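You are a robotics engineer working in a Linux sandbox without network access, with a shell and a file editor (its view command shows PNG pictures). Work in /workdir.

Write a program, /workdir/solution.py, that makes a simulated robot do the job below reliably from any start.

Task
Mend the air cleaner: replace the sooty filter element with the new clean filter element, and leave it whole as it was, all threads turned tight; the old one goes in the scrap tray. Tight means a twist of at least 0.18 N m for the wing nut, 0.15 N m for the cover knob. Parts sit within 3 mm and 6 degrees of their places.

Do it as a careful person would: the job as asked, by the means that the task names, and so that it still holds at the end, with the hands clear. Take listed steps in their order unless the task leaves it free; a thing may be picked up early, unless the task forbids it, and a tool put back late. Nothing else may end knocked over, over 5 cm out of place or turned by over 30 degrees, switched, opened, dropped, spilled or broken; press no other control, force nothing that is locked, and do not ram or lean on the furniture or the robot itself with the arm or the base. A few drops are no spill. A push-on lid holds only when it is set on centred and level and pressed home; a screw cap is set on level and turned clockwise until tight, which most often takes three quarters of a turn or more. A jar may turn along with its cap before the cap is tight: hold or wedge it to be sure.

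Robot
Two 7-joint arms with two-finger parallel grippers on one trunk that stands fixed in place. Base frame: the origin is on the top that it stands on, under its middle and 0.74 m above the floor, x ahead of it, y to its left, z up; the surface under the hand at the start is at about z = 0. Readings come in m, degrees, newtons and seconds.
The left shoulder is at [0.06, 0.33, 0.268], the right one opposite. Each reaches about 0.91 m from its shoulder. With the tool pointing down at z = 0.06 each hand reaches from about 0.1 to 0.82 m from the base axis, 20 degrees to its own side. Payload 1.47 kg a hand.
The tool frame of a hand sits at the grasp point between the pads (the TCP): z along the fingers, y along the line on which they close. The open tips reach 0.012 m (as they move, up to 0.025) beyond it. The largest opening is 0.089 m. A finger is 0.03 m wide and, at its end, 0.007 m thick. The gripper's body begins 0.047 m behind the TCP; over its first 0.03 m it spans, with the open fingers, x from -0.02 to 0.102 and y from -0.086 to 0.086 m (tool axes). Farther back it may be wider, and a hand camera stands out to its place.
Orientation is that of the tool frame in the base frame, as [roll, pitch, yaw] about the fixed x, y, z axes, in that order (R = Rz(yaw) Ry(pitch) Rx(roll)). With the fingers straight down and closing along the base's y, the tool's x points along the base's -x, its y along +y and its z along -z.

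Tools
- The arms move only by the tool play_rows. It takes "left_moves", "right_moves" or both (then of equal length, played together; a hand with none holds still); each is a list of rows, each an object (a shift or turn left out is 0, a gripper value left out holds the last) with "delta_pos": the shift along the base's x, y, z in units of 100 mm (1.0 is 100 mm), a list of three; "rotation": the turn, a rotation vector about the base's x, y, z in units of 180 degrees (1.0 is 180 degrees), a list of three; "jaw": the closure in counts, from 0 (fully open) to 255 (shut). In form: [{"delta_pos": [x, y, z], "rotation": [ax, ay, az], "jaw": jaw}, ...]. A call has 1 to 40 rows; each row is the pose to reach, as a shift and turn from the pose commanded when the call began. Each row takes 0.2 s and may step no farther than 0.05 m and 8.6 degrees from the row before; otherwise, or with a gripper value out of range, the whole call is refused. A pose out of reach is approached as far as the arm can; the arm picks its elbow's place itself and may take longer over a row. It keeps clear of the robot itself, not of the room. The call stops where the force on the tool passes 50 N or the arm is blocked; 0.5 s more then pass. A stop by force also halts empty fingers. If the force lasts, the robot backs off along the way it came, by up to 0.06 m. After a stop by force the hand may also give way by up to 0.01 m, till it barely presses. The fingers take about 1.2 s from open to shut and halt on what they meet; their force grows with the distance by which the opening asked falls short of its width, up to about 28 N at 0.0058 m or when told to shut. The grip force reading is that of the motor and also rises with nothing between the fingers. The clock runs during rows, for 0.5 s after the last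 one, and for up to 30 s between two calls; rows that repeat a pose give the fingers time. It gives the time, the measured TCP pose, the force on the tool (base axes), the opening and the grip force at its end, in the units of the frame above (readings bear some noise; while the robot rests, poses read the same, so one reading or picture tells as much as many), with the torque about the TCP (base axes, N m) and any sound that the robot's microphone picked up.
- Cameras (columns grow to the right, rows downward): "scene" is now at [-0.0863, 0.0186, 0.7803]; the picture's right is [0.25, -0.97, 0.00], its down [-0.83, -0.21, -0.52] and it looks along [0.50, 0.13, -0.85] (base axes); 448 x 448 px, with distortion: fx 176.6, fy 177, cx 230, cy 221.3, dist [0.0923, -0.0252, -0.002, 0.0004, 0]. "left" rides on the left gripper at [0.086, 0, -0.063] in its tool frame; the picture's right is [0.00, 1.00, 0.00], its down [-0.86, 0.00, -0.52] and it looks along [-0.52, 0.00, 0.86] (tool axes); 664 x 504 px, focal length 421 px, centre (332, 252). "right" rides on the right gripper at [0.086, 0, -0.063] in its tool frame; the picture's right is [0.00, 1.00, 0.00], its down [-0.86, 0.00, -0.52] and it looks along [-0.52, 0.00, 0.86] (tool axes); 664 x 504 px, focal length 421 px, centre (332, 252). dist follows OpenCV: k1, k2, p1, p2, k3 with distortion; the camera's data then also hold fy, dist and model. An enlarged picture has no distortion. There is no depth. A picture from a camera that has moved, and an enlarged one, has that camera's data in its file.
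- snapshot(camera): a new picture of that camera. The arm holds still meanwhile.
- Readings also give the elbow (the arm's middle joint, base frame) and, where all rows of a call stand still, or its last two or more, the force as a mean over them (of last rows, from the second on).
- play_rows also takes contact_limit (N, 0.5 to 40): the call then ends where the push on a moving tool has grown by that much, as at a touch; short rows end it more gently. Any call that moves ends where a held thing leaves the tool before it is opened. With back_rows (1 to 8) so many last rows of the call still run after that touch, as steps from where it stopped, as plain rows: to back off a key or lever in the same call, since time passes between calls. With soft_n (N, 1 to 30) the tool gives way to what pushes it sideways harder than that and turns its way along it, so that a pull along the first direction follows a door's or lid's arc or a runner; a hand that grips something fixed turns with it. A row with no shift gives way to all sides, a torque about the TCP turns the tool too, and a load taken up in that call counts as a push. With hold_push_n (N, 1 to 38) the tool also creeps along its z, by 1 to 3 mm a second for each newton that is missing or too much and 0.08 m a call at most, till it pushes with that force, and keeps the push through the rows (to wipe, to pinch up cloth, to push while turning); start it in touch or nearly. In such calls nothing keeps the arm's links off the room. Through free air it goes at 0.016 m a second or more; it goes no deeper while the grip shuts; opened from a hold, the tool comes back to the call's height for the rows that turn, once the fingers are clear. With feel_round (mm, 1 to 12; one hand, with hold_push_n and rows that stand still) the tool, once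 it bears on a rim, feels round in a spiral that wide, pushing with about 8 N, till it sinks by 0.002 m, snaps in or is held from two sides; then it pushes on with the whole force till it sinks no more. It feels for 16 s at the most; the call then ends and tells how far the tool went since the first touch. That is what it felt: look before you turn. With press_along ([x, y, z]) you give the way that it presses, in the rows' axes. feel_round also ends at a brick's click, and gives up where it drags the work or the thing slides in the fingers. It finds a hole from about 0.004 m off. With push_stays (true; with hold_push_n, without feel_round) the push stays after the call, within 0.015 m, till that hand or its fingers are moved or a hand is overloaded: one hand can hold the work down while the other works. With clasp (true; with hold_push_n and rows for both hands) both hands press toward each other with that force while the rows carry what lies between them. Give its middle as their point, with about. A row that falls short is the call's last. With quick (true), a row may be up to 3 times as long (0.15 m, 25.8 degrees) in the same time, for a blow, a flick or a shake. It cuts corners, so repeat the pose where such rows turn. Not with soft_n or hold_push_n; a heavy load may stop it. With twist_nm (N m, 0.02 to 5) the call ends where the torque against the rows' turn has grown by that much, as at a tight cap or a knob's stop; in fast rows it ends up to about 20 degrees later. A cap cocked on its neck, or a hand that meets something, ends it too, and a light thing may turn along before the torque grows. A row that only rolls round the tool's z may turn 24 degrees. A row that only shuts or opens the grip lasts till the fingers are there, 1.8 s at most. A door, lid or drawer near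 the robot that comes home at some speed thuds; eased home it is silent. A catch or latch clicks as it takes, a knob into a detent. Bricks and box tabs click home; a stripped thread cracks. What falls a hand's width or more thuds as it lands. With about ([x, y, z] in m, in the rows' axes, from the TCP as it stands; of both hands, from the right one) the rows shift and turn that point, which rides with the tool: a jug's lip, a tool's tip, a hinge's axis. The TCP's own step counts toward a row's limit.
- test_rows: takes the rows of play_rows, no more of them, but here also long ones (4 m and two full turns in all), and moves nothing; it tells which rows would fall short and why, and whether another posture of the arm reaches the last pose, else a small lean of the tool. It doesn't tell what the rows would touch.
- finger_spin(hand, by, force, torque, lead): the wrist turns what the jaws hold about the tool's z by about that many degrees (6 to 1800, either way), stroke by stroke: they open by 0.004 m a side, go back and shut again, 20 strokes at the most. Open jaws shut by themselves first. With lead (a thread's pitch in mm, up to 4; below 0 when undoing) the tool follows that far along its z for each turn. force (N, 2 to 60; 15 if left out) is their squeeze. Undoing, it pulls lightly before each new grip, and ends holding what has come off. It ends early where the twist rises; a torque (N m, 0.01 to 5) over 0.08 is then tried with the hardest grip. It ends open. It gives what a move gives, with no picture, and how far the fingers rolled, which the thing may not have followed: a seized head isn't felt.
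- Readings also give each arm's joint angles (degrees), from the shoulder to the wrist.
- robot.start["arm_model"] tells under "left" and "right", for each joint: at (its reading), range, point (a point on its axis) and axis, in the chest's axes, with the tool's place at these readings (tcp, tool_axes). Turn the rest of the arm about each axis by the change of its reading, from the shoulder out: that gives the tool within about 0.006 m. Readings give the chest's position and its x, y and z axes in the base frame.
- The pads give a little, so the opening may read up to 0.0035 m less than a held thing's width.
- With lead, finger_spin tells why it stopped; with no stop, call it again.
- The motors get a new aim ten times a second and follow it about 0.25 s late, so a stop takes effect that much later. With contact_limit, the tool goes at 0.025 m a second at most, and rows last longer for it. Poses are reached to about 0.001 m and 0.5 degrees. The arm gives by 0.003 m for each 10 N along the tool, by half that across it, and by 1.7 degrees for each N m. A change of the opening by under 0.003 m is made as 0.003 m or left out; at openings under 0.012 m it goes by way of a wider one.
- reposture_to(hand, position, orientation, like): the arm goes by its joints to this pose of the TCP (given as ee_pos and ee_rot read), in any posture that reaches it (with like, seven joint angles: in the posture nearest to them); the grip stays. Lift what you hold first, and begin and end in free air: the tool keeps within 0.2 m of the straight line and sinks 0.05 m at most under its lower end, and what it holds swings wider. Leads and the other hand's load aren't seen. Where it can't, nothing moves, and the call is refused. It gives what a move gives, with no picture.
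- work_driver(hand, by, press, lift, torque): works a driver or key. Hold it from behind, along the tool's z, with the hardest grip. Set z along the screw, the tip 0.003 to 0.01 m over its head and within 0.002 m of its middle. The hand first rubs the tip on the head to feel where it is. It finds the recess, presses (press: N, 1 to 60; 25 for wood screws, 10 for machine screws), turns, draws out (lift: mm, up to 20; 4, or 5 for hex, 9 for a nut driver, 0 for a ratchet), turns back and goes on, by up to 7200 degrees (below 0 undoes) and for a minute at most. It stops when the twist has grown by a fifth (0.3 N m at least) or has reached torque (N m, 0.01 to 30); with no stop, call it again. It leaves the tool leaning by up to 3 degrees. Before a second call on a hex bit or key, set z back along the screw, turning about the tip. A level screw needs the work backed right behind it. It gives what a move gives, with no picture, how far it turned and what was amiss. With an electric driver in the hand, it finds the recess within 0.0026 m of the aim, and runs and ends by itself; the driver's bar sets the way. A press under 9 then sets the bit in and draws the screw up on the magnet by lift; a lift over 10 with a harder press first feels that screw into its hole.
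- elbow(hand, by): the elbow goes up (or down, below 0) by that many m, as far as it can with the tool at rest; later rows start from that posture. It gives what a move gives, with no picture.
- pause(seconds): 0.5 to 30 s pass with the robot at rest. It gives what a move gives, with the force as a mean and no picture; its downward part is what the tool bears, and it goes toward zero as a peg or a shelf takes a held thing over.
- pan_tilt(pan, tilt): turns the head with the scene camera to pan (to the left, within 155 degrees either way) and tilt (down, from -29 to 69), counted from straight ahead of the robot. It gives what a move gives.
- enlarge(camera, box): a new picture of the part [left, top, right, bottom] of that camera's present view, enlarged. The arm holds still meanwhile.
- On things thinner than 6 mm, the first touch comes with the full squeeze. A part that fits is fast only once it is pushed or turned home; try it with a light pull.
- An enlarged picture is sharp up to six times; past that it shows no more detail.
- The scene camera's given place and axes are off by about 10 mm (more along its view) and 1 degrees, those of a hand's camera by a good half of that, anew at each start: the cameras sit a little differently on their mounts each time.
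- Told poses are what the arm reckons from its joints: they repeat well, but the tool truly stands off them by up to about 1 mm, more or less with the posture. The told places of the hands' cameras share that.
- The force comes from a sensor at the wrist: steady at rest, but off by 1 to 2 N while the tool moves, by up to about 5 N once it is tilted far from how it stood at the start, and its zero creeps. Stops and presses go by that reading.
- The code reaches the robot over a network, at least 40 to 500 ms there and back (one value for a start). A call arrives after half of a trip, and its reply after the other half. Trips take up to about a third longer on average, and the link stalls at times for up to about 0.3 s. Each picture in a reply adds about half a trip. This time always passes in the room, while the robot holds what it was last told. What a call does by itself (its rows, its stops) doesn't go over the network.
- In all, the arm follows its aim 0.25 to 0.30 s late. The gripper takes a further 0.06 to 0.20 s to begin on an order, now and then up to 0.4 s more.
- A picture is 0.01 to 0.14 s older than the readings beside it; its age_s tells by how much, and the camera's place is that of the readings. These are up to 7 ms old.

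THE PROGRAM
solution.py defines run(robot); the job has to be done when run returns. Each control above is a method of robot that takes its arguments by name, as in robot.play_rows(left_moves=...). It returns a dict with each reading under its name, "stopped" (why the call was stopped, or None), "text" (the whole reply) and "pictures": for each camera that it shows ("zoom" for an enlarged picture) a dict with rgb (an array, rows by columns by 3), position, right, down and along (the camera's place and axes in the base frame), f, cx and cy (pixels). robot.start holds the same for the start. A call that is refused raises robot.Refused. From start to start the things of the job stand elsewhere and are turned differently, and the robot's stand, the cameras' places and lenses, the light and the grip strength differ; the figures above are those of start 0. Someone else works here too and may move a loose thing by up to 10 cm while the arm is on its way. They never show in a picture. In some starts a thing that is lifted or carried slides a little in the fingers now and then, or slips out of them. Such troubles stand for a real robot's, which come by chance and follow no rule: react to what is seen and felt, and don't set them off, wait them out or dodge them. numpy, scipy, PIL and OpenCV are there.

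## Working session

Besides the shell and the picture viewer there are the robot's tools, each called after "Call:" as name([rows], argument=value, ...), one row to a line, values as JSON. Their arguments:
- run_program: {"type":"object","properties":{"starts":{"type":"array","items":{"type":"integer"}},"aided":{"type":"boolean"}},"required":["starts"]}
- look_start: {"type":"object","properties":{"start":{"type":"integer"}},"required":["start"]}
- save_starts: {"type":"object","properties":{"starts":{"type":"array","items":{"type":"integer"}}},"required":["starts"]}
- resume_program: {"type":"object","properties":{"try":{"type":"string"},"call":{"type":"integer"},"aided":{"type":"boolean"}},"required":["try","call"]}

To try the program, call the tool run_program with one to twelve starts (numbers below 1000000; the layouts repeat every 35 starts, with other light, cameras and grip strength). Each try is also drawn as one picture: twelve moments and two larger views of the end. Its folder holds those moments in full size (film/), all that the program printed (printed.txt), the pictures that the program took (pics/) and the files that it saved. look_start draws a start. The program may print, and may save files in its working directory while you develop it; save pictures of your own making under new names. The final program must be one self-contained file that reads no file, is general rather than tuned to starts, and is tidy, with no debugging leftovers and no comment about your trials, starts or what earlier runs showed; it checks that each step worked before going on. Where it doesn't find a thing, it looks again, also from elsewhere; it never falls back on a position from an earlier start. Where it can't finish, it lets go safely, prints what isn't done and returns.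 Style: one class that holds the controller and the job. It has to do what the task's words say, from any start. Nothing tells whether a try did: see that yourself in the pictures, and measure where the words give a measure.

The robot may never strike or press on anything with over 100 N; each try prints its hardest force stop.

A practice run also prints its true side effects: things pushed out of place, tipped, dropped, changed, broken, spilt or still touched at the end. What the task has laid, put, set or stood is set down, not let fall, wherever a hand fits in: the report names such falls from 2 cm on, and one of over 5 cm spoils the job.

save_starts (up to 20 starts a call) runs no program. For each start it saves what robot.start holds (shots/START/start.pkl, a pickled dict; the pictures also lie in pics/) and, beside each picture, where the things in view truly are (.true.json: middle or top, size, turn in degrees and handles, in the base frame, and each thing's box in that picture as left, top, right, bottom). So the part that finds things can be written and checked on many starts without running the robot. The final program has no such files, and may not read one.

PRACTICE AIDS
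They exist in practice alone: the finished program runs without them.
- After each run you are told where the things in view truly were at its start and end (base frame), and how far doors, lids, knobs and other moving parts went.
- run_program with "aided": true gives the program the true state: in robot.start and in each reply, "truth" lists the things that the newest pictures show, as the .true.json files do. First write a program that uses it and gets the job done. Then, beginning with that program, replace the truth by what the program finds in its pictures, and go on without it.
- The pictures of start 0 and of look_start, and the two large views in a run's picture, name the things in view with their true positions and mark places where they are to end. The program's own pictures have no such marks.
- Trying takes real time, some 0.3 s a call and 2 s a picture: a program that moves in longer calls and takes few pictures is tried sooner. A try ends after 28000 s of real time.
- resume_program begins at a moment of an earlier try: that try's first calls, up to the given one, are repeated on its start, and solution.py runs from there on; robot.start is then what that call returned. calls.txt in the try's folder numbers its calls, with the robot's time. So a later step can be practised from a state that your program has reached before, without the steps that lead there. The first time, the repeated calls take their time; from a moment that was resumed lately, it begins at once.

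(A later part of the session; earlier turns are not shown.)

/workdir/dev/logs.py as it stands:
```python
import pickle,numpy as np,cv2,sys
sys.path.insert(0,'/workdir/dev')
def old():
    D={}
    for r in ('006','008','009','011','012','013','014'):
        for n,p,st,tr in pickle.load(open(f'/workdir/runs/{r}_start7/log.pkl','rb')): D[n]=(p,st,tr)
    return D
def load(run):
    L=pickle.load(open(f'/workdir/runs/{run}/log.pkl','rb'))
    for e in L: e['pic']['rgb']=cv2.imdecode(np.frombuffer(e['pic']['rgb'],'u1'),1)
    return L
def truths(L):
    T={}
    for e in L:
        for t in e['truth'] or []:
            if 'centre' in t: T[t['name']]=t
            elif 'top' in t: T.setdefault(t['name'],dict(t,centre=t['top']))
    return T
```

```bash
cd /workdir; cat src/30_vision.py src/35_edges.py
```

```text
    # ------------------------------------------------------------------ pictures

    def look(self, hand):
        """Let the arm settle and take a picture with the hand's camera."""
        self.call("pause", seconds=0.5)
        self.aim[hand] = self.tool(hand)
        return self.view_of(hand, self.call("snapshot", camera=hand)["pictures"][hand])

    def view_of(self, hand, picture):
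        """A hand's picture with what is needed to interpret it."""
        told, tool, width = np.eye(4), self.tool(hand), self.width(hand)
        told[:3] = np.transpose([picture[key] for key in ("right", "down", "along", "position")])
        lens = self.lenses.setdefault(hand, self.apply(np.linalg.inv(tool), told[:3, 3]))
        told[:3, 3] = self.apply(tool, lens)
        focal = picture["f"], picture.get("fy", picture["f"])
        view = {"hand": hand, "told": told, "tool": tool, "focal": np.array(focal, float),
                "middle": np.array([picture["cx"], picture["cy"]]) - 0.5,
                "dist": picture.get("dist"),
                "rgb": cv2.GaussianBlur(picture["rgb"].astype(np.float32), (0, 0), 0.8),
                "balls": [], "fingers": [], "held": []}
        for arm in SIDE:
            centres, radii, link = self.balls_now(arm)
            shown = link < (7 if arm == hand else 8)
            view["balls"] += list(zip(centres[shown], radii[shown]))
        reach = self.tip_reach(width)
        for side in (1, -1):
            view["fingers"] += [
                (tool @ self.frame(0, side * (width / 2 + 0.005), reach - 0.03), (0.0155, 0.005, 0.03)),
                (tool @ self.frame(0, side * (width / 2 + 0.022), reach - 0.062), (0.012, 0.02, 0.03))]
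        if self.loads[hand]:
            view["held"].append((self.loads[hand][0], tool @ self.loads[hand][1]))
        height, breadth = view["rgb"].shape[:2]
        pixels = np.stack(np.meshgrid(np.arange(1.5, breadth, 4), np.arange(1.5, height, 4)), -1)
        flat = (pixels - view["middle"]) / view["focal"]
        if view["dist"] is not None:
            flat = cv2.undistortPoints(flat.reshape(-1, 1, 2), np.eye(3),
                                       np.array(view["dist"], float)).reshape(flat.shape)
        rays = np.concatenate([flat, np.ones_like(flat[..., :1])], axis=-1)
        view["rays"] = rays / np.linalg.norm(rays, axis=-1, keepdims=True)
        view["colours"] = self.colour_maps(view)
        return view

    def eye(self, view):
        return view["told"] @ self.mounts.get(view["hand"], np.eye(4))

    def project(self, view, points, eye=None):
        eye = self.eye(view) if eye is None else eye
        local = (points - eye[:3, 3]) @ eye[:3, :3]
        flat = np.clip(local[..., :2] / np.maximum(local[..., 2:], 1e-3), -2.5, 2.5)
        if view["dist"] is not None:
            k1, k2, p1, p2, k3 = view["dist"]
            x, y = flat[..., 0], flat[..., 1]
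            square = x * x + y * y
            bent = np.minimum(square, (view["rays"][0, 0, 2] ** -2 - 1) * 1.1)
            gain = 1 + bent * (k1 + bent * (k2 + bent * k3))
            flat = np.stack([x * gain + 2 * p1 * x * y + p2 * (square + 2 * x * x),
                             y * gain + 2 * p2 * x * y + p1 * (square + 2 * y * y)], axis=-1)
        return (flat * view["focal"] + view["middle"]).astype(np.float32)

    def free_range(self, view, ignore=()):
        """How far each ray of a view runs before the robot or a known thing stops it."""
        eye = self.eye(view)
        slack = 0.001 if view["hand"] in self.mounts else 0.008
        rays = view["rays"] @ eye[:3, :3].T
        depth = np.full(rays.shape[:2], 9.0)
        for centre, radius in view["balls"]:
            along = rays @ (centre - eye[:3, 3])
            miss = np.sum((centre - eye[:3, 3]) ** 2) - along ** 2
            hit = (miss < (radius + slack) ** 2) & (along > 0)
            depth[hit] = np.minimum(depth[hit], along[hit] - radius)
        boxes = [(pose, np.add(half, rounding))
                 for pose, half, rounding in self.room(ignore, view["held"])]
        for pose, half in boxes + view["fingers"]:
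            origin = (eye[:3, 3] - pose[:3, 3]) @ pose[:3, :3]
            slopes = 1 / (rays @ pose[:3, :3] + 1e-12)
            span = np.add(half, slack) * np.abs(slopes)
            enter, leave = (-origin * slopes - span).max(-1), (-origin * slopes + span).min(-1)
            hit = (enter < leave) & (leave > 0)
            depth[hit] = np.minimum(depth[hit], enter[hit])
        return depth.astype(np.float32)

    def in_sight(self, view, depth, points, pixels):
        column, row = np.moveaxis(pixels // 4, -1, 0).astype(int)
        inside = (row >= 1) & (row < len(depth) - 1) & (column >= 1) & (column < len(depth[0]) - 1)
        distance = np.linalg.norm(points - self.eye(view)[:3, 3], axis=-1)
        return inside & (depth[row * inside, column * inside] > distance - 0.004)

    @staticmethod
    def ramp(values, zero, one):
        return np.clip((values - zero) / (one - zero), 0, 1)

    def colour_maps(self, view):
        """How much each pixel looks like each material, judged against the table's wood."""
        logs = np.log(view["rgb"] + 10)
        eye = self.eye(view)
        rays = view["rays"] @ eye[:3, :3].T
        ground = eye[:3, 3] + rays * eye[2, 3] / np.maximum(-rays[..., 2:], 1e-3)
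        sample = logs[1::4, 1::4][:rays.shape[0], :rays.shape[1]]
        warm, cool = sample[..., 0] - sample[..., 1], sample[..., 2] - sample[..., 1]
        wooden = (np.abs(warm - 0.18) < 0.16) & (np.abs(cool + 0.42) < 0.16)
        wooden &= (sample[..., 1] > 4.2) & (np.abs(ground[..., 1]) < 0.6)
        wooden &= np.abs(ground[..., 0] - 0.2) < 0.35
        if wooden.sum() > 300:
            self.wood[view["hand"]] = np.median(sample[wooden], axis=0)
        logs -= self.wood.get(view["hand"], np.log([200, 165, 112])).astype(np.float32)
        light, warm, cool = logs.mean(axis=2), logs[..., 0] - logs[..., 1], logs[..., 2] - logs[..., 1]
        ramp, bluish = self.ramp, cool - 0.2 * np.maximum(light, -0.6)
        red, green = ramp(warm, 0.3, 0.45), ramp(-warm - 0.5 * cool, 0.08, 0.16) * ramp(warm, -0.15, -0.22)
        wood = ramp(np.abs(bluish), 0.15, 0.09) * ramp(np.abs(warm), 0.14, 0.08) * ramp(light, -0.8, -0.6)
        yellow = ramp(bluish, -0.25, -0.45) * (1 - red) * (1 - green)
        dark = np.maximum(ramp(light, -0.55, -0.8) * (1 - red) * (1 - green), yellow)
        pale = ramp(bluish - warm, 0.22, 0.34) * ramp(light, -1.0, -0.7) * (1 - green)
        printed = cv2.morphologyEx(pale, cv2.MORPH_CLOSE, np.ones((41, 41), np.uint8))
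        return {"wood": wood, "around": wood, "red": red, "green": green, "base": green,
                "steel": 1 - wood, "dark": dark, "yellow": yellow, "pale": pale, "paper": printed * (1 - wood)}

    # ------------------------------------------------------------------ finding things by colour

    @staticmethod
    def oval(half_length, half_breadth, squareness, count):
        """Evenly spaced points on a rounded rectangle."""
        angles = np.linspace(0, 2 * np.pi, 721)
        points = np.stack([np.cos(angles), np.sin(angles)], axis=1)
        points /= np.sum(np.abs(points) ** squareness, axis=1, keepdims=True) ** (1 / squareness)
        points *= half_length, half_breadth
        run = np.append(0, np.cumsum(np.linalg.norm(np.diff(points, axis=0), axis=1)))
        marks = (np.arange(count) + 0.5) * run[-1] / count
        return np.stack([np.interp(marks, run, column) for column in points.T], axis=1)

    def layer(self, views, depths, colour, xs, ys, z, hopeful=False):
        """A level slice through the scene: how far the views agree on a colour at each point."""
        points = np.stack([*np.meshgrid(xs, ys), np.full((len(ys), len(xs)), z)], axis=-1)
        total, count, best = (np.zeros(points.shape[:2], np.float32) for _ in range(3))
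        for view, depth in zip(views, depths):
            pixels = self.project(view, points)
            seen = self.in_sight(view, depth, points, pixels)
            value = cv2.remap(view["colours"][colour], pixels, None, cv2.INTER_LINEAR) * seen
            total, count, best = total + value, count + seen, np.maximum(best, value)
        if hopeful:
            return np.where(count > 0, best, np.float32(0.45))
        return (total + 0.1) / (count + 0.25)

    def search(self, name, views, area=WORK_AREA, z=0.0, facing=None):
        """The pose in an area at which a standing thing matches the colours best, and its score."""
        cell = float(np.clip(PARTS[name]["size"][0] / 22, 0.003, 0.008))
        pad = int((PARTS[name]["size"][0] * 0.62 + 0.04) / cell)
        xs, ys = (np.arange(area[k] - pad * cell, area[k + 2] + pad * cell, cell) for k in (0, 1))
        depths = [self.free_range(view, (name,)) for view in views]
        rings = []
        for colour, height, length, breadth, squareness, *shift in PARTS[name]["colours"]:
            hopeful = colour in ("around", "base")
            rings.append((colour == "around", self.oval(length, breadth, squareness, 24) + (0, sum(shift)),
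                          self.layer(views, depths, colour, xs, ys, z + height, hopeful)))
        rows, columns = len(ys) - 2 * pad, len(xs) - 2 * pad
        best = (0.0, np.eye(4))
        for yaw in np.arange(0, PARTS[name]["period"], 4 if facing is not None else 6):
            turn, sums, counts = self.frame(yaw=yaw)[:2, :2], np.zeros((2, rows, columns), np.float32), [0, 0]
            for outside, ring, layer in rings:
                for column, row in np.round(ring @ turn.T / cell).astype(int) + pad:
                    sums[int(outside)] += layer[row:row + rows, column:column + columns]
                counts[int(outside)] += len(ring)
            scores = (sums[0] / counts[0]) ** 2 * (0.4 + 0.6 * sums[1] / counts[1])
            if facing is not None:
                x, y = np.meshgrid(facing[0, 3] - xs[pad:-pad], facing[1, 3] - ys[pad:-pad])
                scores *= -(x * turn[0, 1] + y * turn[1, 1]) > 0.6 * np.hypot(x, y) + 0.02
                scores *= np.hypot(x, y) < 0.42
            row, column = np.unravel_index(scores.argmax(), scores.shape)
            if scores[row, column] > best[0]:
                best = float(scores[row, column]), self.frame(xs[column + pad], ys[row + pad], z, yaw)
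        return best[1], best[0]

    # ------------------------------------------------------------------ measuring by edges

    def shape(self, name):
        """A part's edges as pairs of close points, and its solids as stacks of slices."""
        if name not in self.shapes:
            edges, solids = [], []
            for solid in PARTS[name]["solids"]:
                pose, rings = self.frame(*solid.get("at", ())), np.array(solid["rings"])
                hole = solid.get("hole")
                outlines = [*rings, (rings[-1, 0], *hole)] if hole else rings
                for z, length, breadth, squareness in () if "ragged" in solid else outlines:
                    count = int(np.clip(12 * round((length + breadth) * 120), 24, 96))
                    ring = self.oval(length, breadth, squareness, 8 * count)
                    ring *= 1 + solid.get("lobes", 0) * np.cos(6 * np.arctan2(ring[:, 1:], ring[:, :1]))
                    ring = self.apply(pose, np.insert(ring, 2, z, axis=1))
                    edges.append(ring.reshape(count, 8, 3)[:, 3:5])
                levels = np.linspace(rings[0, 0], rings[-1, 0], 1 + int(np.ceil(np.ptp(rings[:, 0]) / 0.004)))
                slices = [np.interp(levels, rings[:, 0], column) for column in rings.T]
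                solids.append((pose, *slices, hole))
            self.shapes[name] = np.concatenate(edges), solids
        return self.shapes[name]

    def hidden(self, points, origin, scene):
        """Which points the parts of a scene hide from an eye at the origin."""
        hidden = np.zeros(len(points), bool)
        for name, pose in scene:
            for own, levels, length, breadth, squareness, hole in self.shape(name)[1]:
                back = np.linalg.inv(pose @ own)
                local = self.apply(back, points)
                ray = self.apply(back, origin) - local
                share = (levels - local[:, 2:]) / (ray[:, 2:] + 1e-12)
                x, y = (np.abs(local[:, k, None] + share * ray[:, k, None]) for k in (0, 1))
                inside = (share > 0.002) & (share < 1) & (x < length) & (y < breadth)
                inside &= ((x / (length - 2e-4)) ** squareness
                           + (y / (breadth - 2e-4)) ** squareness < 1)
                if hole:
                    inside &= (x / (hole[0] + 2e-4)) ** hole[2] + (y / (hole[1] + 2e-4)) ** hole[2] > 1
                hidden |= inside.any(axis=1)
        return hidden

    def shown_edges(self, view, depth, group, pose, around, most=1000):
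        """The edges of a group of parts that a view shows, in the group's frame, and their normals
        in the picture."""
        edges = np.concatenate([self.apply(own, self.shape(name)[0]) for name, own in group])
        edges = edges[::1 + len(edges) // (2 * most)]
        points = self.apply(pose, edges)
        pixels = self.project(view, points)
        shown = self.in_sight(view, depth, points[:, 0], pixels[:, 0])
        scene = [(name, pose @ own) for name, own in group] + list(around)
        shown[shown] = ~self.hidden(points[shown, 0], self.eye(view)[:3, 3], scene)
        along = pixels[shown, 1] - pixels[shown, 0]
        along /= np.linalg.norm(along, axis=1, keepdims=True) + 1e-9
        return edges[shown].mean(axis=1), along[:, ::-1] * [1, -1]

    @staticmethod
    def slopes(view):
        """How the colour changes along x and along y, as a share of the brightness."""
        if "slopes" not in view:
            scale = 1 / (8 * (view["rgb"].mean(axis=2, keepdims=True) + 40))
            view["slopes"] = [cv2.Sobel(view["rgb"], -1, dx, 1 - dx) for dx in (1, 0)], 8 * scale[..., 0]
        return view["slopes"]

    def grain(self, view, blur):
        """The direction of the edges near each pixel, as a vector at the double angle."""
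        if ("grain", blur) not in view:
            (across, down), scale = self.slopes(view)
            xx, yy, xy = (cv2.GaussianBlur((a * b).sum(axis=2) * scale ** 2, (0, 0), blur)
                          for a, b in ((across, across), (down, down), (across, down)))
            view["grain", blur] = np.stack([xx - yy, 2 * xy], -1) / (xx + yy + 0.06)[..., None]
        return view["grain", blur]

    def agreement(self, view, pixels, normals, blur):
        """How well the picture's edges run along the expected ones, summed over the last axis."""
        double = np.stack([normals[:, 0] ** 2 - normals[:, 1] ** 2, 2 * normals.prod(axis=1)], 1)
        found = cv2.remap(self.grain(view, blur), pixels, None, cv2.INTER_LINEAR)
        return found.reshape(len(pixels), -1) @ double.ravel()

    def edge_offsets(self, view, pixels, normals, reach):
        """How far along each normal the nearest clear edge lies; NaN where there is none."""
        steps = np.arange(-reach - 0.5, reach + 1, 0.5)
        line = (pixels[:, None] + steps[:, None] * normals[:, None]).astype(np.float32)
        (across, down), scale = self.slopes(view)
        across, down, scale = (cv2.remap(image, line, None, cv2.INTER_CUBIC)
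                               for image in (across, down, scale))
        cos, sin = normals[:, 0, None, None], normals[:, 1, None, None]
        slope = np.linalg.norm(across * cos + down * sin, axis=2)
        skew = np.linalg.norm(down * cos - across * sin, axis=2)
        before, middle, after = slope[:, :-2], slope[:, 1:-1], slope[:, 2:]
        strength = (slope * scale * (slope > 1.6 * skew))[:, 1:-1] * (middle >= before) * (middle > after)
        merit = np.sqrt(strength) * (strength > 0.15) * np.exp(-(steps[1:-1] / reach) ** 2)
        rows, best = np.arange(len(pixels)), merit.argmax(axis=1)
        before, middle, after = before[rows, best], middle[rows, best], after[rows, best]
        offsets = steps[1:-1][best] + 0.25 * (after - before) / (2 * middle - before - after + 1e-9)
        return np.where(merit[rows, best] > 0, offsets, np.nan)

    def align(self, views, depths, group, pose, around, reach):
        """The best match on a grid of shifts along x, y and z and turns about z and y."""
        pixel = min(np.linalg.norm(self.eye(view)[:3, 3] - pose[:3, 3]) / view["focal"][0]
                    for view in views)
        turn = np.degrees(2 * pixel / PARTS[group[0][0]]["size"][0])
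        reach, best = np.array(reach[:5], float), (-1.0, pose)
        for blur in (2.5, 1.2):
            steps = 1.3 * blur * np.array([pixel, pixel, 1.7 * pixel, 1.3 * turn, 2 * turn])
            counts = np.minimum(np.ceil(reach / steps), 16).astype(int)
            marks = [np.linspace(-far, far, 2 * count + 1) for far, count in zip(reach, counts)]
            shifts = np.array(list(itertools.product(*marks[:3]))) @ pose[:3, :3].T
            pose, best = best[1], (-1.0, best[1])
            for yaw, pitch in itertools.product(*marks[3:]):
                turned = pose @ self.frame(yaw=yaw, pitch=pitch)
                total, count = np.zeros(len(shifts)), 10
                for view, depth in zip(views, depths):
                    points, normals = self.shown_edges(view, depth, group, turned, around, 120)
                    if len(points):
                        pixels = self.project(view, self.apply(turned, points) + shifts[:, None])
                        total += self.agreement(view, pixels, normals, blur)
                        count += len(points)
                if total.max() / count > best[0]:
                    best = total.max() / count, self.frame(*shifts[total.argmax()]) @ turned
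            reach = reach / np.maximum(counts, 1)
        return best[1]

    def refine(self, views, depths, group, pose, around, spread, start):
        """Least squares on the edges: the pose, and the share of its edges that were found."""
        basis = np.diag(spread)[spread > 0]
        numbers = self.numbers_of(np.linalg.inv(pose) @ start)[spread > 0] / spread[spread > 0]
        for reach in (4, 3, 2, 2):
            poses = [pose @ self.frame(*(numbers + step) @ basis)
                     for step in (0, *0.02 * np.eye(len(basis)))]
            rows, offsets = [np.zeros((0, len(basis)))], [np.zeros(0)]
            for view, depth in zip(views, depths):
                points, normals = self.shown_edges(view, depth, group, poses[0], around)
                if len(points):
                    pixels = self.project(view, np.array([self.apply(p, points) for p in poses]))
                    offsets.append(self.edge_offsets(view, pixels[0], normals, reach))
                    rows.append(np.sum((pixels[1:] - pixels[0]) * normals, axis=2).T / 0.02)
            rows, offsets = np.concatenate(rows), np.concatenate(offsets)
            found = np.isfinite(offsets)
            rows, offsets, step = rows[found], offsets[found], np.zeros(len(basis))
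            for _ in range(4):
                errors = offsets - rows @ step
                weighted = rows.T * np.maximum(0, 1 - (errors / reach) ** 2) ** 2 / 4
                step = np.linalg.solve(weighted @ rows + np.eye(len(basis)),
                                       weighted @ offsets - numbers)
            numbers += step
        return pose @ self.frame(*numbers @ basis), np.sum(np.abs(errors) < 1) / (len(found) + 10)

    def measure(self, views, group, pose, reach, around=(), ignore=()):
        """Fit a rigid group of parts to the edges in some views. reach tells how far the given
        pose may be off along x, y and z and about z, y and x. Returns the pose and its merit."""
        ignore = [*ignore, *(name for name, _ in (*group, *around))]
        depths = [self.free_range(view, ignore) for view in views]
        start = self.align(views, depths, group, pose, around, reach)
        return self.refine(views, depths, group, pose, around, np.array(reach) / 2, start)
```

```bash
cd /workdir; cat src/40_survey.py; cat dev/d_log.py dev/d_full.py dev/build.sh
```

```text
    # ------------------------------------------------------------------ survey

    @staticmethod
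    def mirrored(hand, stations):
        return np.array(stations) * [1, SIDE[hand], 1, SIDE[hand]]

    def rest(self, hand):
        """Park an arm at its own side."""
        if hand in self.rests and np.abs(self.posture(hand) - self.rests[hand]).max() < 0.02:
            return
        if self.swing_to(hand, self.mirrored(hand, RESTS)):
            self.rests[hand] = self.posture(hand)

    def glance_back(self, hand):
        """Turn the wrist alone till the camera looks at the table between the arms."""
        station, posture = self.station(hand)[:4], self.posture(hand)
        yaw = np.degrees(np.arctan2(station[1] / 2, station[0] - 0.1))
        posture[6] = self.wrap(posture[6] - np.radians(yaw - station[3]), 2 * np.pi)
        self.reposture(hand, [*station[:3], yaw], posture)
        return self.look(hand)

    def outlooks(self, stations):
        """Look at the table from these stations with each hand in turn."""
        views = []
        for hand in SIDE:
            self.rest(self.other(hand))
            for station in self.mirrored(hand, stations):
                if self.swing_to(hand, [station]):
                    views.append(self.look(hand))
        return views

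    def take_stock(self, views, names):
        """Search the views anew for these things; tell whether all of them were found."""
        self.things.clear()
        for name in names:
            facing = self.things.get("cleaner") if name == "leaflet" else None
            pose, score = self.search(name, views, facing=facing)
            if score > PARTS[name]["score"]:
                self.things[name] = pose
        return len(self.things) == len(names)

    def survey(self):
        """Find what stands on the table. The arms swing only once the tall things are known."""
        views = [self.view_of(hand, self.robot.start["pictures"][hand]) for hand in SIDE]
        views += [self.glance_back(hand) for hand in SIDE]
        self.take_stock(views, ("cleaner", "leaflet"))
        for hand in sorted(SIDE, key=lambda hand: -SIDE[hand] * self.station(hand)[1]):
            self.rest(hand)
            views.append(self.look(hand))
        for stations in OUTLOOKS:
            views += self.outlooks(stations)
            if self.take_stock(views, ("cleaner", "leaflet", "tray", "new element")):
                break
        for name in ("cleaner", "tray", "new element"):
            if name not in self.things:
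                raise RuntimeError(f"the {name} was not found")
        self.bare = self.bare_table(views)

    def find(self, hand, name):
        """Look for a thing that isn't where it was: first round about, then all over the table."""
        last = self.things.pop(name)
        x, y = last[:2, 3]
        views, area = [], (x - 0.2, y - 0.2, x + 0.2, y + 0.2)
        for stage in range(2 + len(OUTLOOKS)):
            if stage < 2:
                views += self.look_from_above(hand, last, 0.26, views)
            elif not self.loads[hand]:
                views += self.outlooks(OUTLOOKS[stage - 2])
                area = WORK_AREA
            if views:
                pose, score = self.search(name, views, area)
                if score > PARTS[name]["score"]:
                    self.things[name] = pose
                    return
        raise RuntimeError(f"the {name} is not to be found")

    def look_from_above(self, hand, pose, height, earlier, aside=0.0):
        """A view of a place, if the hand can get one, from another side than the earlier ones."""
        options, prices = [], []
        for yaw, back, rise in itertools.product(range(0, 360, 30), (0.03, 0.12), (0, 0.08)):
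            x, y, _ = pose[:3, 3] + self.apply(self.frame(yaw=yaw), (back, aside, 0))
            apart = [abs(self.wrap(yaw - self.yaw_of(view["tool"]))) for view in earlier]
            options.append([(x, y, height + rise, yaw)])
            prices.append(30 * (back + rise) + 0.15 * (120 - min([120, *apart])))
        return [] if self.approach(hand, options, prices=prices) is None else [self.look(hand)]

    # ------------------------------------------------------------------ calibration

    def mounted(self):
        """The parts on the cleaner with their poses."""
        return [(name, self.things["cleaner"] @ pose) for name, pose in self.stack.items()]

    def calibrate(self, hand):
        """Learn how a camera truly sits on its hand, from views of the cleaner from three sides."""
        self.set_jaws(hand, OPEN)
        views = []
        for height, aside in ((0.32, 0.07), (0.32, -0.07), (0.24, 0.0)):
            views += self.look_from_above(hand, self.things["cleaner"], height, views, aside)
        group = [("cleaner", np.eye(4))]
        group += [(name, pose) for name, pose in self.stack.items() if name == "cover"]
        for reach in ((0.025, 0.025, 0.014, 16, 1.5, 1.5), (0.003, 0.003, 0.003, 1, 0.6, 0.6)):
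            sightings = []
            for view in views:
                pose, merit = self.measure([view], group, self.things["cleaner"], reach,
                                           self.mounted())
                if merit > 0.4:
                    points, normals = self.shown_edges(view, self.free_range(view, ("cleaner",)),
                                                       group, pose, self.mounted())
                    sightings.append((view, points, normals,
                                      self.project(view, self.apply(pose, points))))
            if len(sightings) < 2:
                raise RuntimeError(f"the {hand} camera gets no clear views of the cleaner")
            self.fit_mount(hand, sightings)

    def fit_mount(self, hand, sightings):
        """The camera's mount and the cleaner's pose that explain all sightings best."""
        cleaner = self.things["cleaner"]
        spread = np.array([0.008, 0.008, 0.008, 0.7, 0.7, 0.7, 0.03, 0.03, 20])

        def unpack(numbers):
            x, y, yaw = numbers[6:] * spread[6:]
            return self.frame(*numbers[:6] * spread[:6]), cleaner @ self.frame(x, y, 0, yaw)

        def errors(numbers):
            mount, pose = unpack(numbers)
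            misses = [(self.project(view, self.apply(pose, points), view["told"] @ mount) - pixels)
                      * normals for view, points, normals, pixels in sightings]
            return np.append(np.concatenate(misses).sum(axis=1) / 2, numbers)

        numbers = least_squares(errors, np.ones(9) / 2, diff_step=0.02).x
        self.mounts[hand], self.things["cleaner"] = unpack(numbers)

    def take_turn(self, hand):
        """Give one arm the room, and have its camera calibrated."""
        self.rest(self.other(hand))
        if hand not in self.mounts:
            self.calibrate(hand)

    # ------------------------------------------------------------------ room on the table

    @staticmethod
    def grid():
        return [np.arange(WORK_AREA[k], WORK_AREA[k + 2], CELL) for k in (0, 1)]

    def bare_table(self, views):
        """How surely the views show bare wood in each cell; 0.4 where they show nothing."""
        return self.layer(views, [self.free_range(view) for view in views], "wood", *self.grid(), 0)

    def note_table(self, view):
        self.bare = np.clip(self.bare + 1.2 * (self.bare_table([view]) - 0.4), 0, 1)

    def leeway(self, name):
        """For each cell, how much room would be left round a part that is set down there."""
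        cells = np.stack([*np.meshgrid(*self.grid()), np.zeros_like(self.bare)], axis=-1)
        bare = cv2.medianBlur(self.bare.astype(np.float32), 3) > 0.6
        room = CELL * (cv2.distanceTransform(bare.astype(np.uint8), cv2.DIST_L2, 5) - 0.5)
        for other, pose in self.things.items():
            length, breadth, _ = PARTS[other]["size"]
            spare = 0.035 if other == "new element" else 0.01
            room = np.minimum(room, self.box_distance(cells, (pose, (length / 2, breadth / 2, 1), spare)))
        return cells, room - PARTS[name]["size"][0] / 2

    def spots(self, hands, name):
        """Free places for a part within easy reach of these hands, with their prices, best first."""
        cells, leeway = self.leeway(name)
        prices = 12 * np.linalg.norm(cells - self.things["cleaner"][:3, 3], axis=-1)
        prices += 150 * np.maximum(0, 0.045 - leeway)
        prices[leeway < 0.012] = np.inf
        for hand in hands:
            reach = np.linalg.norm(cells[..., :2] - self.arms[hand]["points"][1, :2], axis=-1)
            prices += 60 * np.maximum(0, np.abs(reach - 0.42) - 0.15)
            prices[np.abs(reach - 0.42) > 0.23] = np.inf
        spots = []
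        while len(spots) < 24 and np.isfinite(prices.min()):
            best = np.unravel_index(prices.argmin(), prices.shape)
            spots.append((cells[best], prices[best]))
            prices[np.linalg.norm(cells - cells[best], axis=-1) < 0.055] = np.inf
        return spots

import sys,pickle,time
np.set_printoptions(precision=4,suppress=True,linewidth=200)
TRUE={'cleaner':'filter cover','leaflet':'air cleaner leaflet','tray':'scrap tray','new element':'clean filter element','old element':'sooty filter element','sleeve':'foam sleeve','plate':'filter plate','nut':'wing nut','cover':'filter cover','knob':'cover knob'}
class Dev(AirCleanerJob):
    ncall=0; truth={}; fresh={}; nview=0
    def say(self,*a): print('[%d %.0f]'%(self.ncall,self.state['time']),*a)
    def call(self,control,**a):
        t=time.time()
        try: rep=super().call(control,**a)
        except self.robot.Refused as e:
            self.say('   REFUSED',control,e); raise
        self.ncall+=1
        if rep.get('truth'):
            self.fresh={t['name']:t for t in rep['truth'] if 'centre' in t}; self.truth.update(self.fresh)
        if control=='snapshot':
            p=dict(rep['pictures'][a['camera']]); p['rgb']=cv2.imencode('.jpg',p['rgb'],[cv2.IMWRITE_JPEG_QUALITY,98,cv2.IMWRITE_JPEG_SAMPLING_FACTOR,cv2.IMWRITE_JPEG_SAMPLING_FACTOR_444])[1].tobytes()
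            self.nview+=1
            with open('log.pkl','ab') as f: pickle.dump(dict(n=self.ncall,hand=a['camera'],pic=p,state={k:v for k,v in self.state.items() if k not in('pictures','arm_model')},truth=rep.get('truth'),mem=self.memory()),f)
            self.say('   look',self.nview-1,a['camera'],self.station(a['camera']))
        elif control!='pause':
            h=a.get('hand') or ('left' if 'left_moves' in a else 'right')
            extra=[l for l in rep['text'].split('\n') if not l.startswith(('left_','right_','time','chest','head')) and 'joints allow' not in l and l.strip()]
            self.say('  ',control[:4],h[0],len(a.get(h+'_moves',())),{k:v for k,v in a.items() if k not in('hand','left_moves','right_moves','position','orientation','like')} or '',np.array([*self.state[h+'_ee_pos'],self.state[h+'_ee_rot'][2]]),'w',self.width(h),self.state[h+'_grip_force'],'F',self.force(h),'Tz',self.state[h+'_ft_torque'][2],'q',np.round(self.state[h+'_joint angles']).astype(int),(' | '.join(extra))[:260])
        return rep
    def memory(self): return {k:getattr(self,k) for k in('lenses','mounts','wood','bare','things','stack','loads','grasps','strokes','rests','aim','hand') if hasattr(self,k)}
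    def off(self,name,pose):
        t=self.fresh.get(TRUE[name]) or self.truth.get(TRUE[name])
        if not t: return ''
        c=self.apply(pose,(0,0,t['size'][2]/2))
        return 'err %s %s%s'%(np.round([*(c[:2]-t['centre'][:2])*1000,(pose[2,3]-t['foot_top_z'][0])*1000*(name!='cleaner'),self.wrap(self.yaw_of(pose)-t['yaw'],PARTS[name]['period'])],1),'tilt %s'%t['tilt'] if t['tilt'] else '','' if TRUE[name] in self.fresh else '(old)')
    def search(self,name,views,*a,**k):
        t=time.time(); pose,sc=super().search(name,views,*a,**k); self.say('search',name,len(views),self.numbers_of(pose)[:4],'%.2f'%sc,self.off(name,pose),'%.1fs'%(time.time()-t)); return pose,sc
    def measure(self,views,group,pose,reach,*a,**k):
        t=time.time(); p,m=super().measure(views,group,pose,reach,*a,**k); d=self.numbers_of(np.linalg.inv(pose)@p)
        self.say('measure',group[0][0],'shift',np.round([*d[:3]*1000,*d[3:]],1),'merit %.2f'%m,self.off(group[0][0],p@group[0][1]),'%.1fs'%(time.time()-t)); return p,m
    def approach(self,hand,options,*a,**k):
        t=time.time(); r=super().approach(hand,options,*a,**k); self.say('approach',hand,len(options),'->',r,'%.1fs'%(time.time()-t)); return r
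def run(robot):
    sys.stdout=open('out.txt','w',buffering=1)
    j=Dev(robot)
    try: j.mend(); print('DONE')
    except RuntimeError as e: print('GAVE UP',e)
    except Exception:
        import traceback; traceback.print_exc(file=sys.stdout)
#!/bin/bash
cat /workdir/src/[0-8]*.py "$@" > /workdir/solution.py
```

```bash
cd /workdir; cat dev/plan.py dev/diag2.py dev/lay.py dev/mock.py; ls dev/cache | head -80; ls runs
```

```text
import sys,pickle,time,os,glob; sys.path[:0]=['/workdir','/workdir/dev']
import solution as S,mock,numpy as np,cv2
from logs import load
from logs2 import load2
np.set_printoptions(precision=3,suppress=True,linewidth=200)
T=pickle.load(open('/workdir/dev/truth.pkl','rb'))
class M(mock.Mock):
    def pause(s,seconds): s.t+=0.8; return s.reply()
    def reply(s):
        r=super().reply()
        for h in s.A: r[h+'_grip_force']=28
        return r
class J(S.AirCleanerJob):
    verbose=False; mingap=1; notes=[]
    def survey(self):
        s=self.s; f=f'/workdir/dev/cache/{s}.pkl'
        if not os.path.exists(f):
            runs=sorted(glob.glob(f'/workdir/runs/02[2-9]_start{s}/log.pkl'))
            L=load2(runs[0].split('/')[3]) if runs else load(T[s]['run']); keep=dict(self.state)
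            V=[self.view_of(h,self.robot.start['pictures'][h]) for h in S.SIDE]
            for e in L: self.state.update(e['state']); V.append(self.view_of(e['hand'],e['pic']))
            self.take_stock(V,("cleaner", "leaflet", "tray", "new element")); self.state=keep
            pickle.dump((self.things,self.bare_table(V)),open(f,'wb'))
        self.things,self.bare=pickle.load(open(f,'rb'))
        for n in ('cleaner','new element'):
            t=T[s].get({'cleaner':'filter cover','new element':'clean filter element'}[n]); self.things[n]=self.frame(*t['centre'][:2],0,t['yaw'])
        for hand in sorted(S.SIDE, key=lambda hand: -S.SIDE[hand] * self.station(hand)[1]): self.rest(hand)
    def look(self,hand): self.aim[hand]=self.tool(hand); return {'tool':self.tool(hand),'held':[]}
    def measure(self,views,group,pose,*a,**k): return pose,0.9
    def note_table(self,v): pass
    def calibrate(self,hand):
        V=[]
        for height, aside in ((0.32, 0.07), (0.32, -0.07), (0.24, 0.0)): V+=self.look_from_above(hand, self.things["cleaner"], height, V, aside)
        self.notes.append('cal %s %s'%(hand[0],[(round(self.yaw_of(v['tool'])),round(v['tool'][2,3],2)) for v in V])); self.mounts[hand]=np.eye(4)
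    def set_jaws(self,hand,w):
        r=super().set_jaws(hand,w)
        if w<self.span+1e-4: self.robot.w[hand]=self.span; self.state[hand+'_width']=r=self.span
        return r
    def take(self,hand,name):
        self.span=S.PARTS[name]['span']; r=super().take(hand,name); self.notes.append(('' if r else '!!')+hand[0]+':'+name[:3]); return r
    def unscrew(self,hand,name):
        st=self.station(hand)[:4]
        for i in range(2): self.roll(hand,180); self.regrip(hand,name,st,-180)
        self.roll(hand,180); self.set_jaws(hand,0); return True
    def screw_on(self,hand,name,seat):
        st=self.station(hand)[:4]
        for i in range(2): self.roll(hand,-180); self.regrip(hand,name,st,180)
        self.roll(hand,-90); self.set_jaws(hand,0); return True
    def lower(self,hand,z,g): self.move_to_height(hand,z); return 0
    def approach(self,hand,options,width=None,ignore=(),prices=None):
        k=super().approach(hand,options,width,ignore,prices)
        if k is None: self.notes.append('NONE')
        else:
            tb=self.hand_balls(self.width(hand) if width is None else width,self.loads[hand]); o=np.array(options[k],float); o[:,3]+=self.station(hand)[3]-o[0,3]
            _,g,_=self.rehearse(hand,self.posture(hand)[None],o[None],tb,ignore)
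            if g[0]<0.01: self.notes.append('(gap %.0f)'%(g[0]*1000))
        return k
    def set_down(self,hand,pose):
        self.placed.append((self.loads[hand][0],pose)); return super().set_down(hand,pose)
def draw(j,s):
    im=cv2.cvtColor((j.bare*200).astype('u1'),cv2.COLOR_GRAY2BGR); im=cv2.resize(im,None,fx=4,fy=4,interpolation=cv2.INTER_NEAREST)
    def px(p): return ((p[...,:2]-S.WORK_AREA[:2])*400+2).astype(np.int32)
    for n,p in j.first+j.placed:
        l,b,_=S.PARTS[n]['size']; c=j.apply(p,np.array([[1,1,0],[1,-1,0],[-1,-1,0],[-1,1,0]])*[l/2,b/2,0]); cv2.polylines(im,[px(c)],True,(0,0,255) if (n,p) in [] or any(p is q for _,q in j.placed) else (255,128,0),1); cv2.putText(im,n[:2],tuple(px(p[:3,3]).tolist()),0,0.35,(0,160,0),1)
    for y in (0.33,-0.33): cv2.circle(im,tuple(px(np.array([0.06,y])).tolist()),20,(255,0,255),1)
    im=np.ascontiguousarray(np.rot90(im[::-1],1)); cv2.putText(im,str(s),(5,25),0,0.8,(0,255,255),2); return im
if __name__=='__main__':
    os.makedirs('/workdir/dev/cache',exist_ok=True)
    for s in (map(int,sys.argv[1:]) if sys.argv[1:] else range(35)):
        r=M(s); j=J(r); j.s=s; j.notes=[]; j.placed=[]; t=time.time(); j.span=0
        sv=j.survey
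        def survey(): sv(); j.first=list(j.things.items())
        j.survey=survey
        try: j.mend()
        except RuntimeError as e: j.notes.append('GAVE UP '+str(e))
        print(s,'cpu %.0f t %.0f rep %d'%(time.time()-t,r.t,r.nrep),*j.notes,flush=True); cv2.imwrite(f'/workdir/dev/cache/{s}.png',draw(j,s))
from diag import *
def wide(j,hand,stations,count):
    low,high=j.arms[hand]['range'].T; idx=np.repeat(np.arange(len(stations)),count); G=np.asarray(stations,float)[idx]
    q=j.random.uniform(low,high,(len(G),7)); q[:,3]=j.random.uniform(0.8,3,len(G))
    for _ in range(20): q,e=j.step_towards(hand,q,G)
    q=j.wrap(q-(low+high)/2,2*np.pi)+(low+high)/2; ok=(e<5e-4)&np.all((q>low)&(q<high),1)
    return q[ok],idx[ok]
def diag(j,hand,P,tb,ig):
    q,idx=wide(j,hand,P[:,0],max(30,1500//len(P)))
    if not len(q): return -1,'no IK'
    q0=q; track=[q]; paths=P[idx]; err=0
    for a,b in zip(paths.transpose(1,0,2),paths.transpose(1,0,2)[1:]):
        for sh in np.arange(1,9)/8:
            for _ in range(2): q,e=j.step_towards(hand,q,a+sh*(b-a))
            err=np.maximum(err,np.maximum(e*10,np.abs(q-track[-1])[:,:6].max(1)/0.55*0.05)); track.append(q)
    G={k:v.reshape(len(track),-1).min(0) for k,v in parts(j,hand,np.concatenate(track),tb,ig).items()}; G['ikerr']=0.05-err
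    m=np.min(list(G.values()),0); b=m.argmax(); o=sorted(G,key=lambda k:G[k][b])[:2]
    return m[b],' '.join('%s %.0f'%(k,G[k][b]*1000) for k in o)+' '+str(np.degrees(track[8][b]).round().astype(int))+' n%d'%(m>m[b]-0.005).sum()
def setup(s):
    r=M(s); j=J(r); j.s=s; j.notes=[]; j.placed=[]; j.survey()
    for h in S.SIDE: j.arms[h]['range'][1,0]=np.radians(-116)
    return j
def park(j,h,a):
    j.state[h+'_joint angles']=[a*j.arms[h]['axes'][0,2]*S.SIDE[h],-20,0,99,0,102,0]
if __name__=='__main__':
  for s in map(int,sys.argv[1:]):
    j=setup(s); c=j.things['cleaner']
    for name in ('nut','sleeve','new element','tray'):
        if name=='tray':
            P=j.drop_paths('old element',[j.things['tray']@j.frame(x,y,0.004,yaw) for x,y,yaw in [(x,y,yaw) for x in(-0.015,0.015) for y in(-0.02,0.02) for yaw in (0,180)]+[(x,0,yaw) for x in (-0.03,0.03) for yaw in (50,130,230,310)]]); ig=('tray','cleaner'); nm='old element'; P[:,0,2]=0.14
        elif name=='nut': P=np.concatenate([j.grasp_paths(name,j.place_of(name)@j.frame(yaw=a),True) for a in range(0,180,30)]); ig=('cleaner',); nm=name
        else: P=j.grasp_paths(name,j.place_of(name),name in j.stack); ig=('cleaner',name); nm=name
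        o=[]
        for h in S.SIDE:
            park(j,j.other(h),130); o.append(diag(j,h,P,j.hand_balls(S.PARTS[nm]['opening']),ig))
        print('%2d %-4s'%(s,name[:4]),P[0,0,:2].round(2),'L: %-75s R: %s'%(o[0][1],o[1][1]),flush=True)
import pickle,numpy as np
T=pickle.load(open('/workdir/dev/truth.pkl','rb')); T0=pickle.load(open('/workdir/dev/truth0.pkl','rb'))
for s in range(35):
    t=dict(T0[s]); t.update(T[s]); o=[]
    for n in ('filter cover','air cleaner leaflet','scrap tray','clean filter element'):
        o.append('%s (%.2f,%.2f,%4d)'%(n.split()[-1][:4],*t[n]['centre'][:2],t[n]['yaw']) if n in t else n.split()[-1][:4]+' ?'+' '*15)
    st=pickle.load(open(f'/workdir/shots/{s}/start.pkl','rb'))
    print(s,*o,'L',np.round(st['left_ee_pos'],2),'R',np.round(st['right_ee_pos'],2),T[s]['run'])
import sys,numpy as np,pickle
sys.path.insert(0,'/workdir/dev')
from kin0 import *
class Mock:
    class Refused(Exception): pass
    def __init__(s,i):
        s.start=pickle.load(open(f'/workdir/shots/{i}/start.pkl','rb')); st=s.start
        s.A={h:Arm(st['arm_model'][h],np.array(st['chest position'])) for h in('left','right')}
        s.q={h:np.radians(st[h+'_joint angles']) for h in s.A}; s.w={h:0.0888 for h in s.A}; s.t=0; s.rng=np.random.default_rng(i); s.nrep=0
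    def reply(s):
        r={'time':s.t,'stopped':None,'text':''}
        for h in s.A:
            p,R,_,_=s.A[h].fk(s.q[h]); r[h+'_ee_pos']=list(p); r[h+'_ee_rot']=list(Rot.from_matrix(R).as_euler('xyz',degrees=True))
            r[h+'_joint angles']=np.degrees(s.q[h]).round(1).tolist(); r[h+'_width']=s.w[h]; r[h+'_wrist_force']=[0,0,0]
        return r
    def play_rows(s,left_moves=None,right_moves=None,**k):
        h='left' if left_moves else 'right'; p0,R0,_,_=s.A[h].fk(s.q[h]); lp=np.zeros(3); lr=np.zeros(3)
        for r in left_moves or right_moves:
            d=np.array(r['delta_pos'])/10; rv=np.array(r['rotation'])*np.pi
            assert np.linalg.norm(d-lp)<0.0501 and np.degrees((Rot.from_rotvec(rv)*Rot.from_rotvec(lr).inv()).magnitude())<24.1,(d-lp,rv,lr); lp=d; lr=rv
            s.q[h]=s.A[h].follow(s.q[h],p0+d,Rot.from_rotvec(rv).as_matrix()@R0,n=2); s.t+=0.2
            if 'jaw' in r: s.w[h]=0.0888*(1-r['jaw']/255)
        s.t+=0.8; return s.reply()
    def reposture_to(s,hand,position,orientation,like):
        s.t+=2.5; s.nrep+=1
        s.q[hand]=s.A[hand].follow(np.radians(like)+s.rng.normal(0,0.06,7),np.array(position),Rot.from_euler('xyz',orientation,degrees=True).as_matrix(),n=4); return s.reply()
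    def snapshot(s,camera): return {'pictures':{camera:{'rgb':np.zeros((2,2,3),'u1')}}}
0.pkl
0.png
1.pkl
1.png
10.pkl
10.png
11.pkl
11.png
12.pkl
12.png
13.pkl
13.png
14.pkl
14.png
15.pkl
15.png
16.pkl
16.png
17.pkl
17.png
18.pkl
18.png
19.pkl
19.png
2.pkl
2.png
20.pkl
20.png
21.pkl
21.png
22.pkl
22.png
23.pkl
23.png
24.pkl
24.png
25.pkl
25.png
26.pkl
26.png
27.pkl
27.png
28.pkl
28.png
29.pkl
29.png
3.pkl
3.png
30.pkl
30.png
31.pkl
31.png
32.pkl
32.png
33.pkl
33.png
34.pkl
34.png
4.pkl
4.png
5.pkl
5.png
6.pkl
6.png
7.pkl
7.png
8.pkl
8.png
9.pkl
9.png
002_start1
004_start0
005_start7
006_start7
007_start7
008_start7
009_start7
010_start0
010_start1
010_start2
010_start3
010_start4
010_start5
011_start7
012_start7
013_start7
014_start7
015_start29
016_start29
017_start0
017_start1
017_start13
017_start15
017_start4
017_start5
017_start7
017_start9
018_start10
018_start11
018_start12
018_start14
018_start16
018_start17
018_start18
018_start19
018_start2
018_start3
018_start6
018_start8
019_start20
019_start21
019_start22
019_start23
019_start24
019_start25
019_start26
019_start27
019_start28
019_start29
019_start30
019_start31
020_start32
020_start33
020_start34
021_start29
022_start0
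022_start14
022_start15
022_start22
022_start26
022_start27
022_start33
022_start4
022_start5
022_start7
022_start8
022_start9
```

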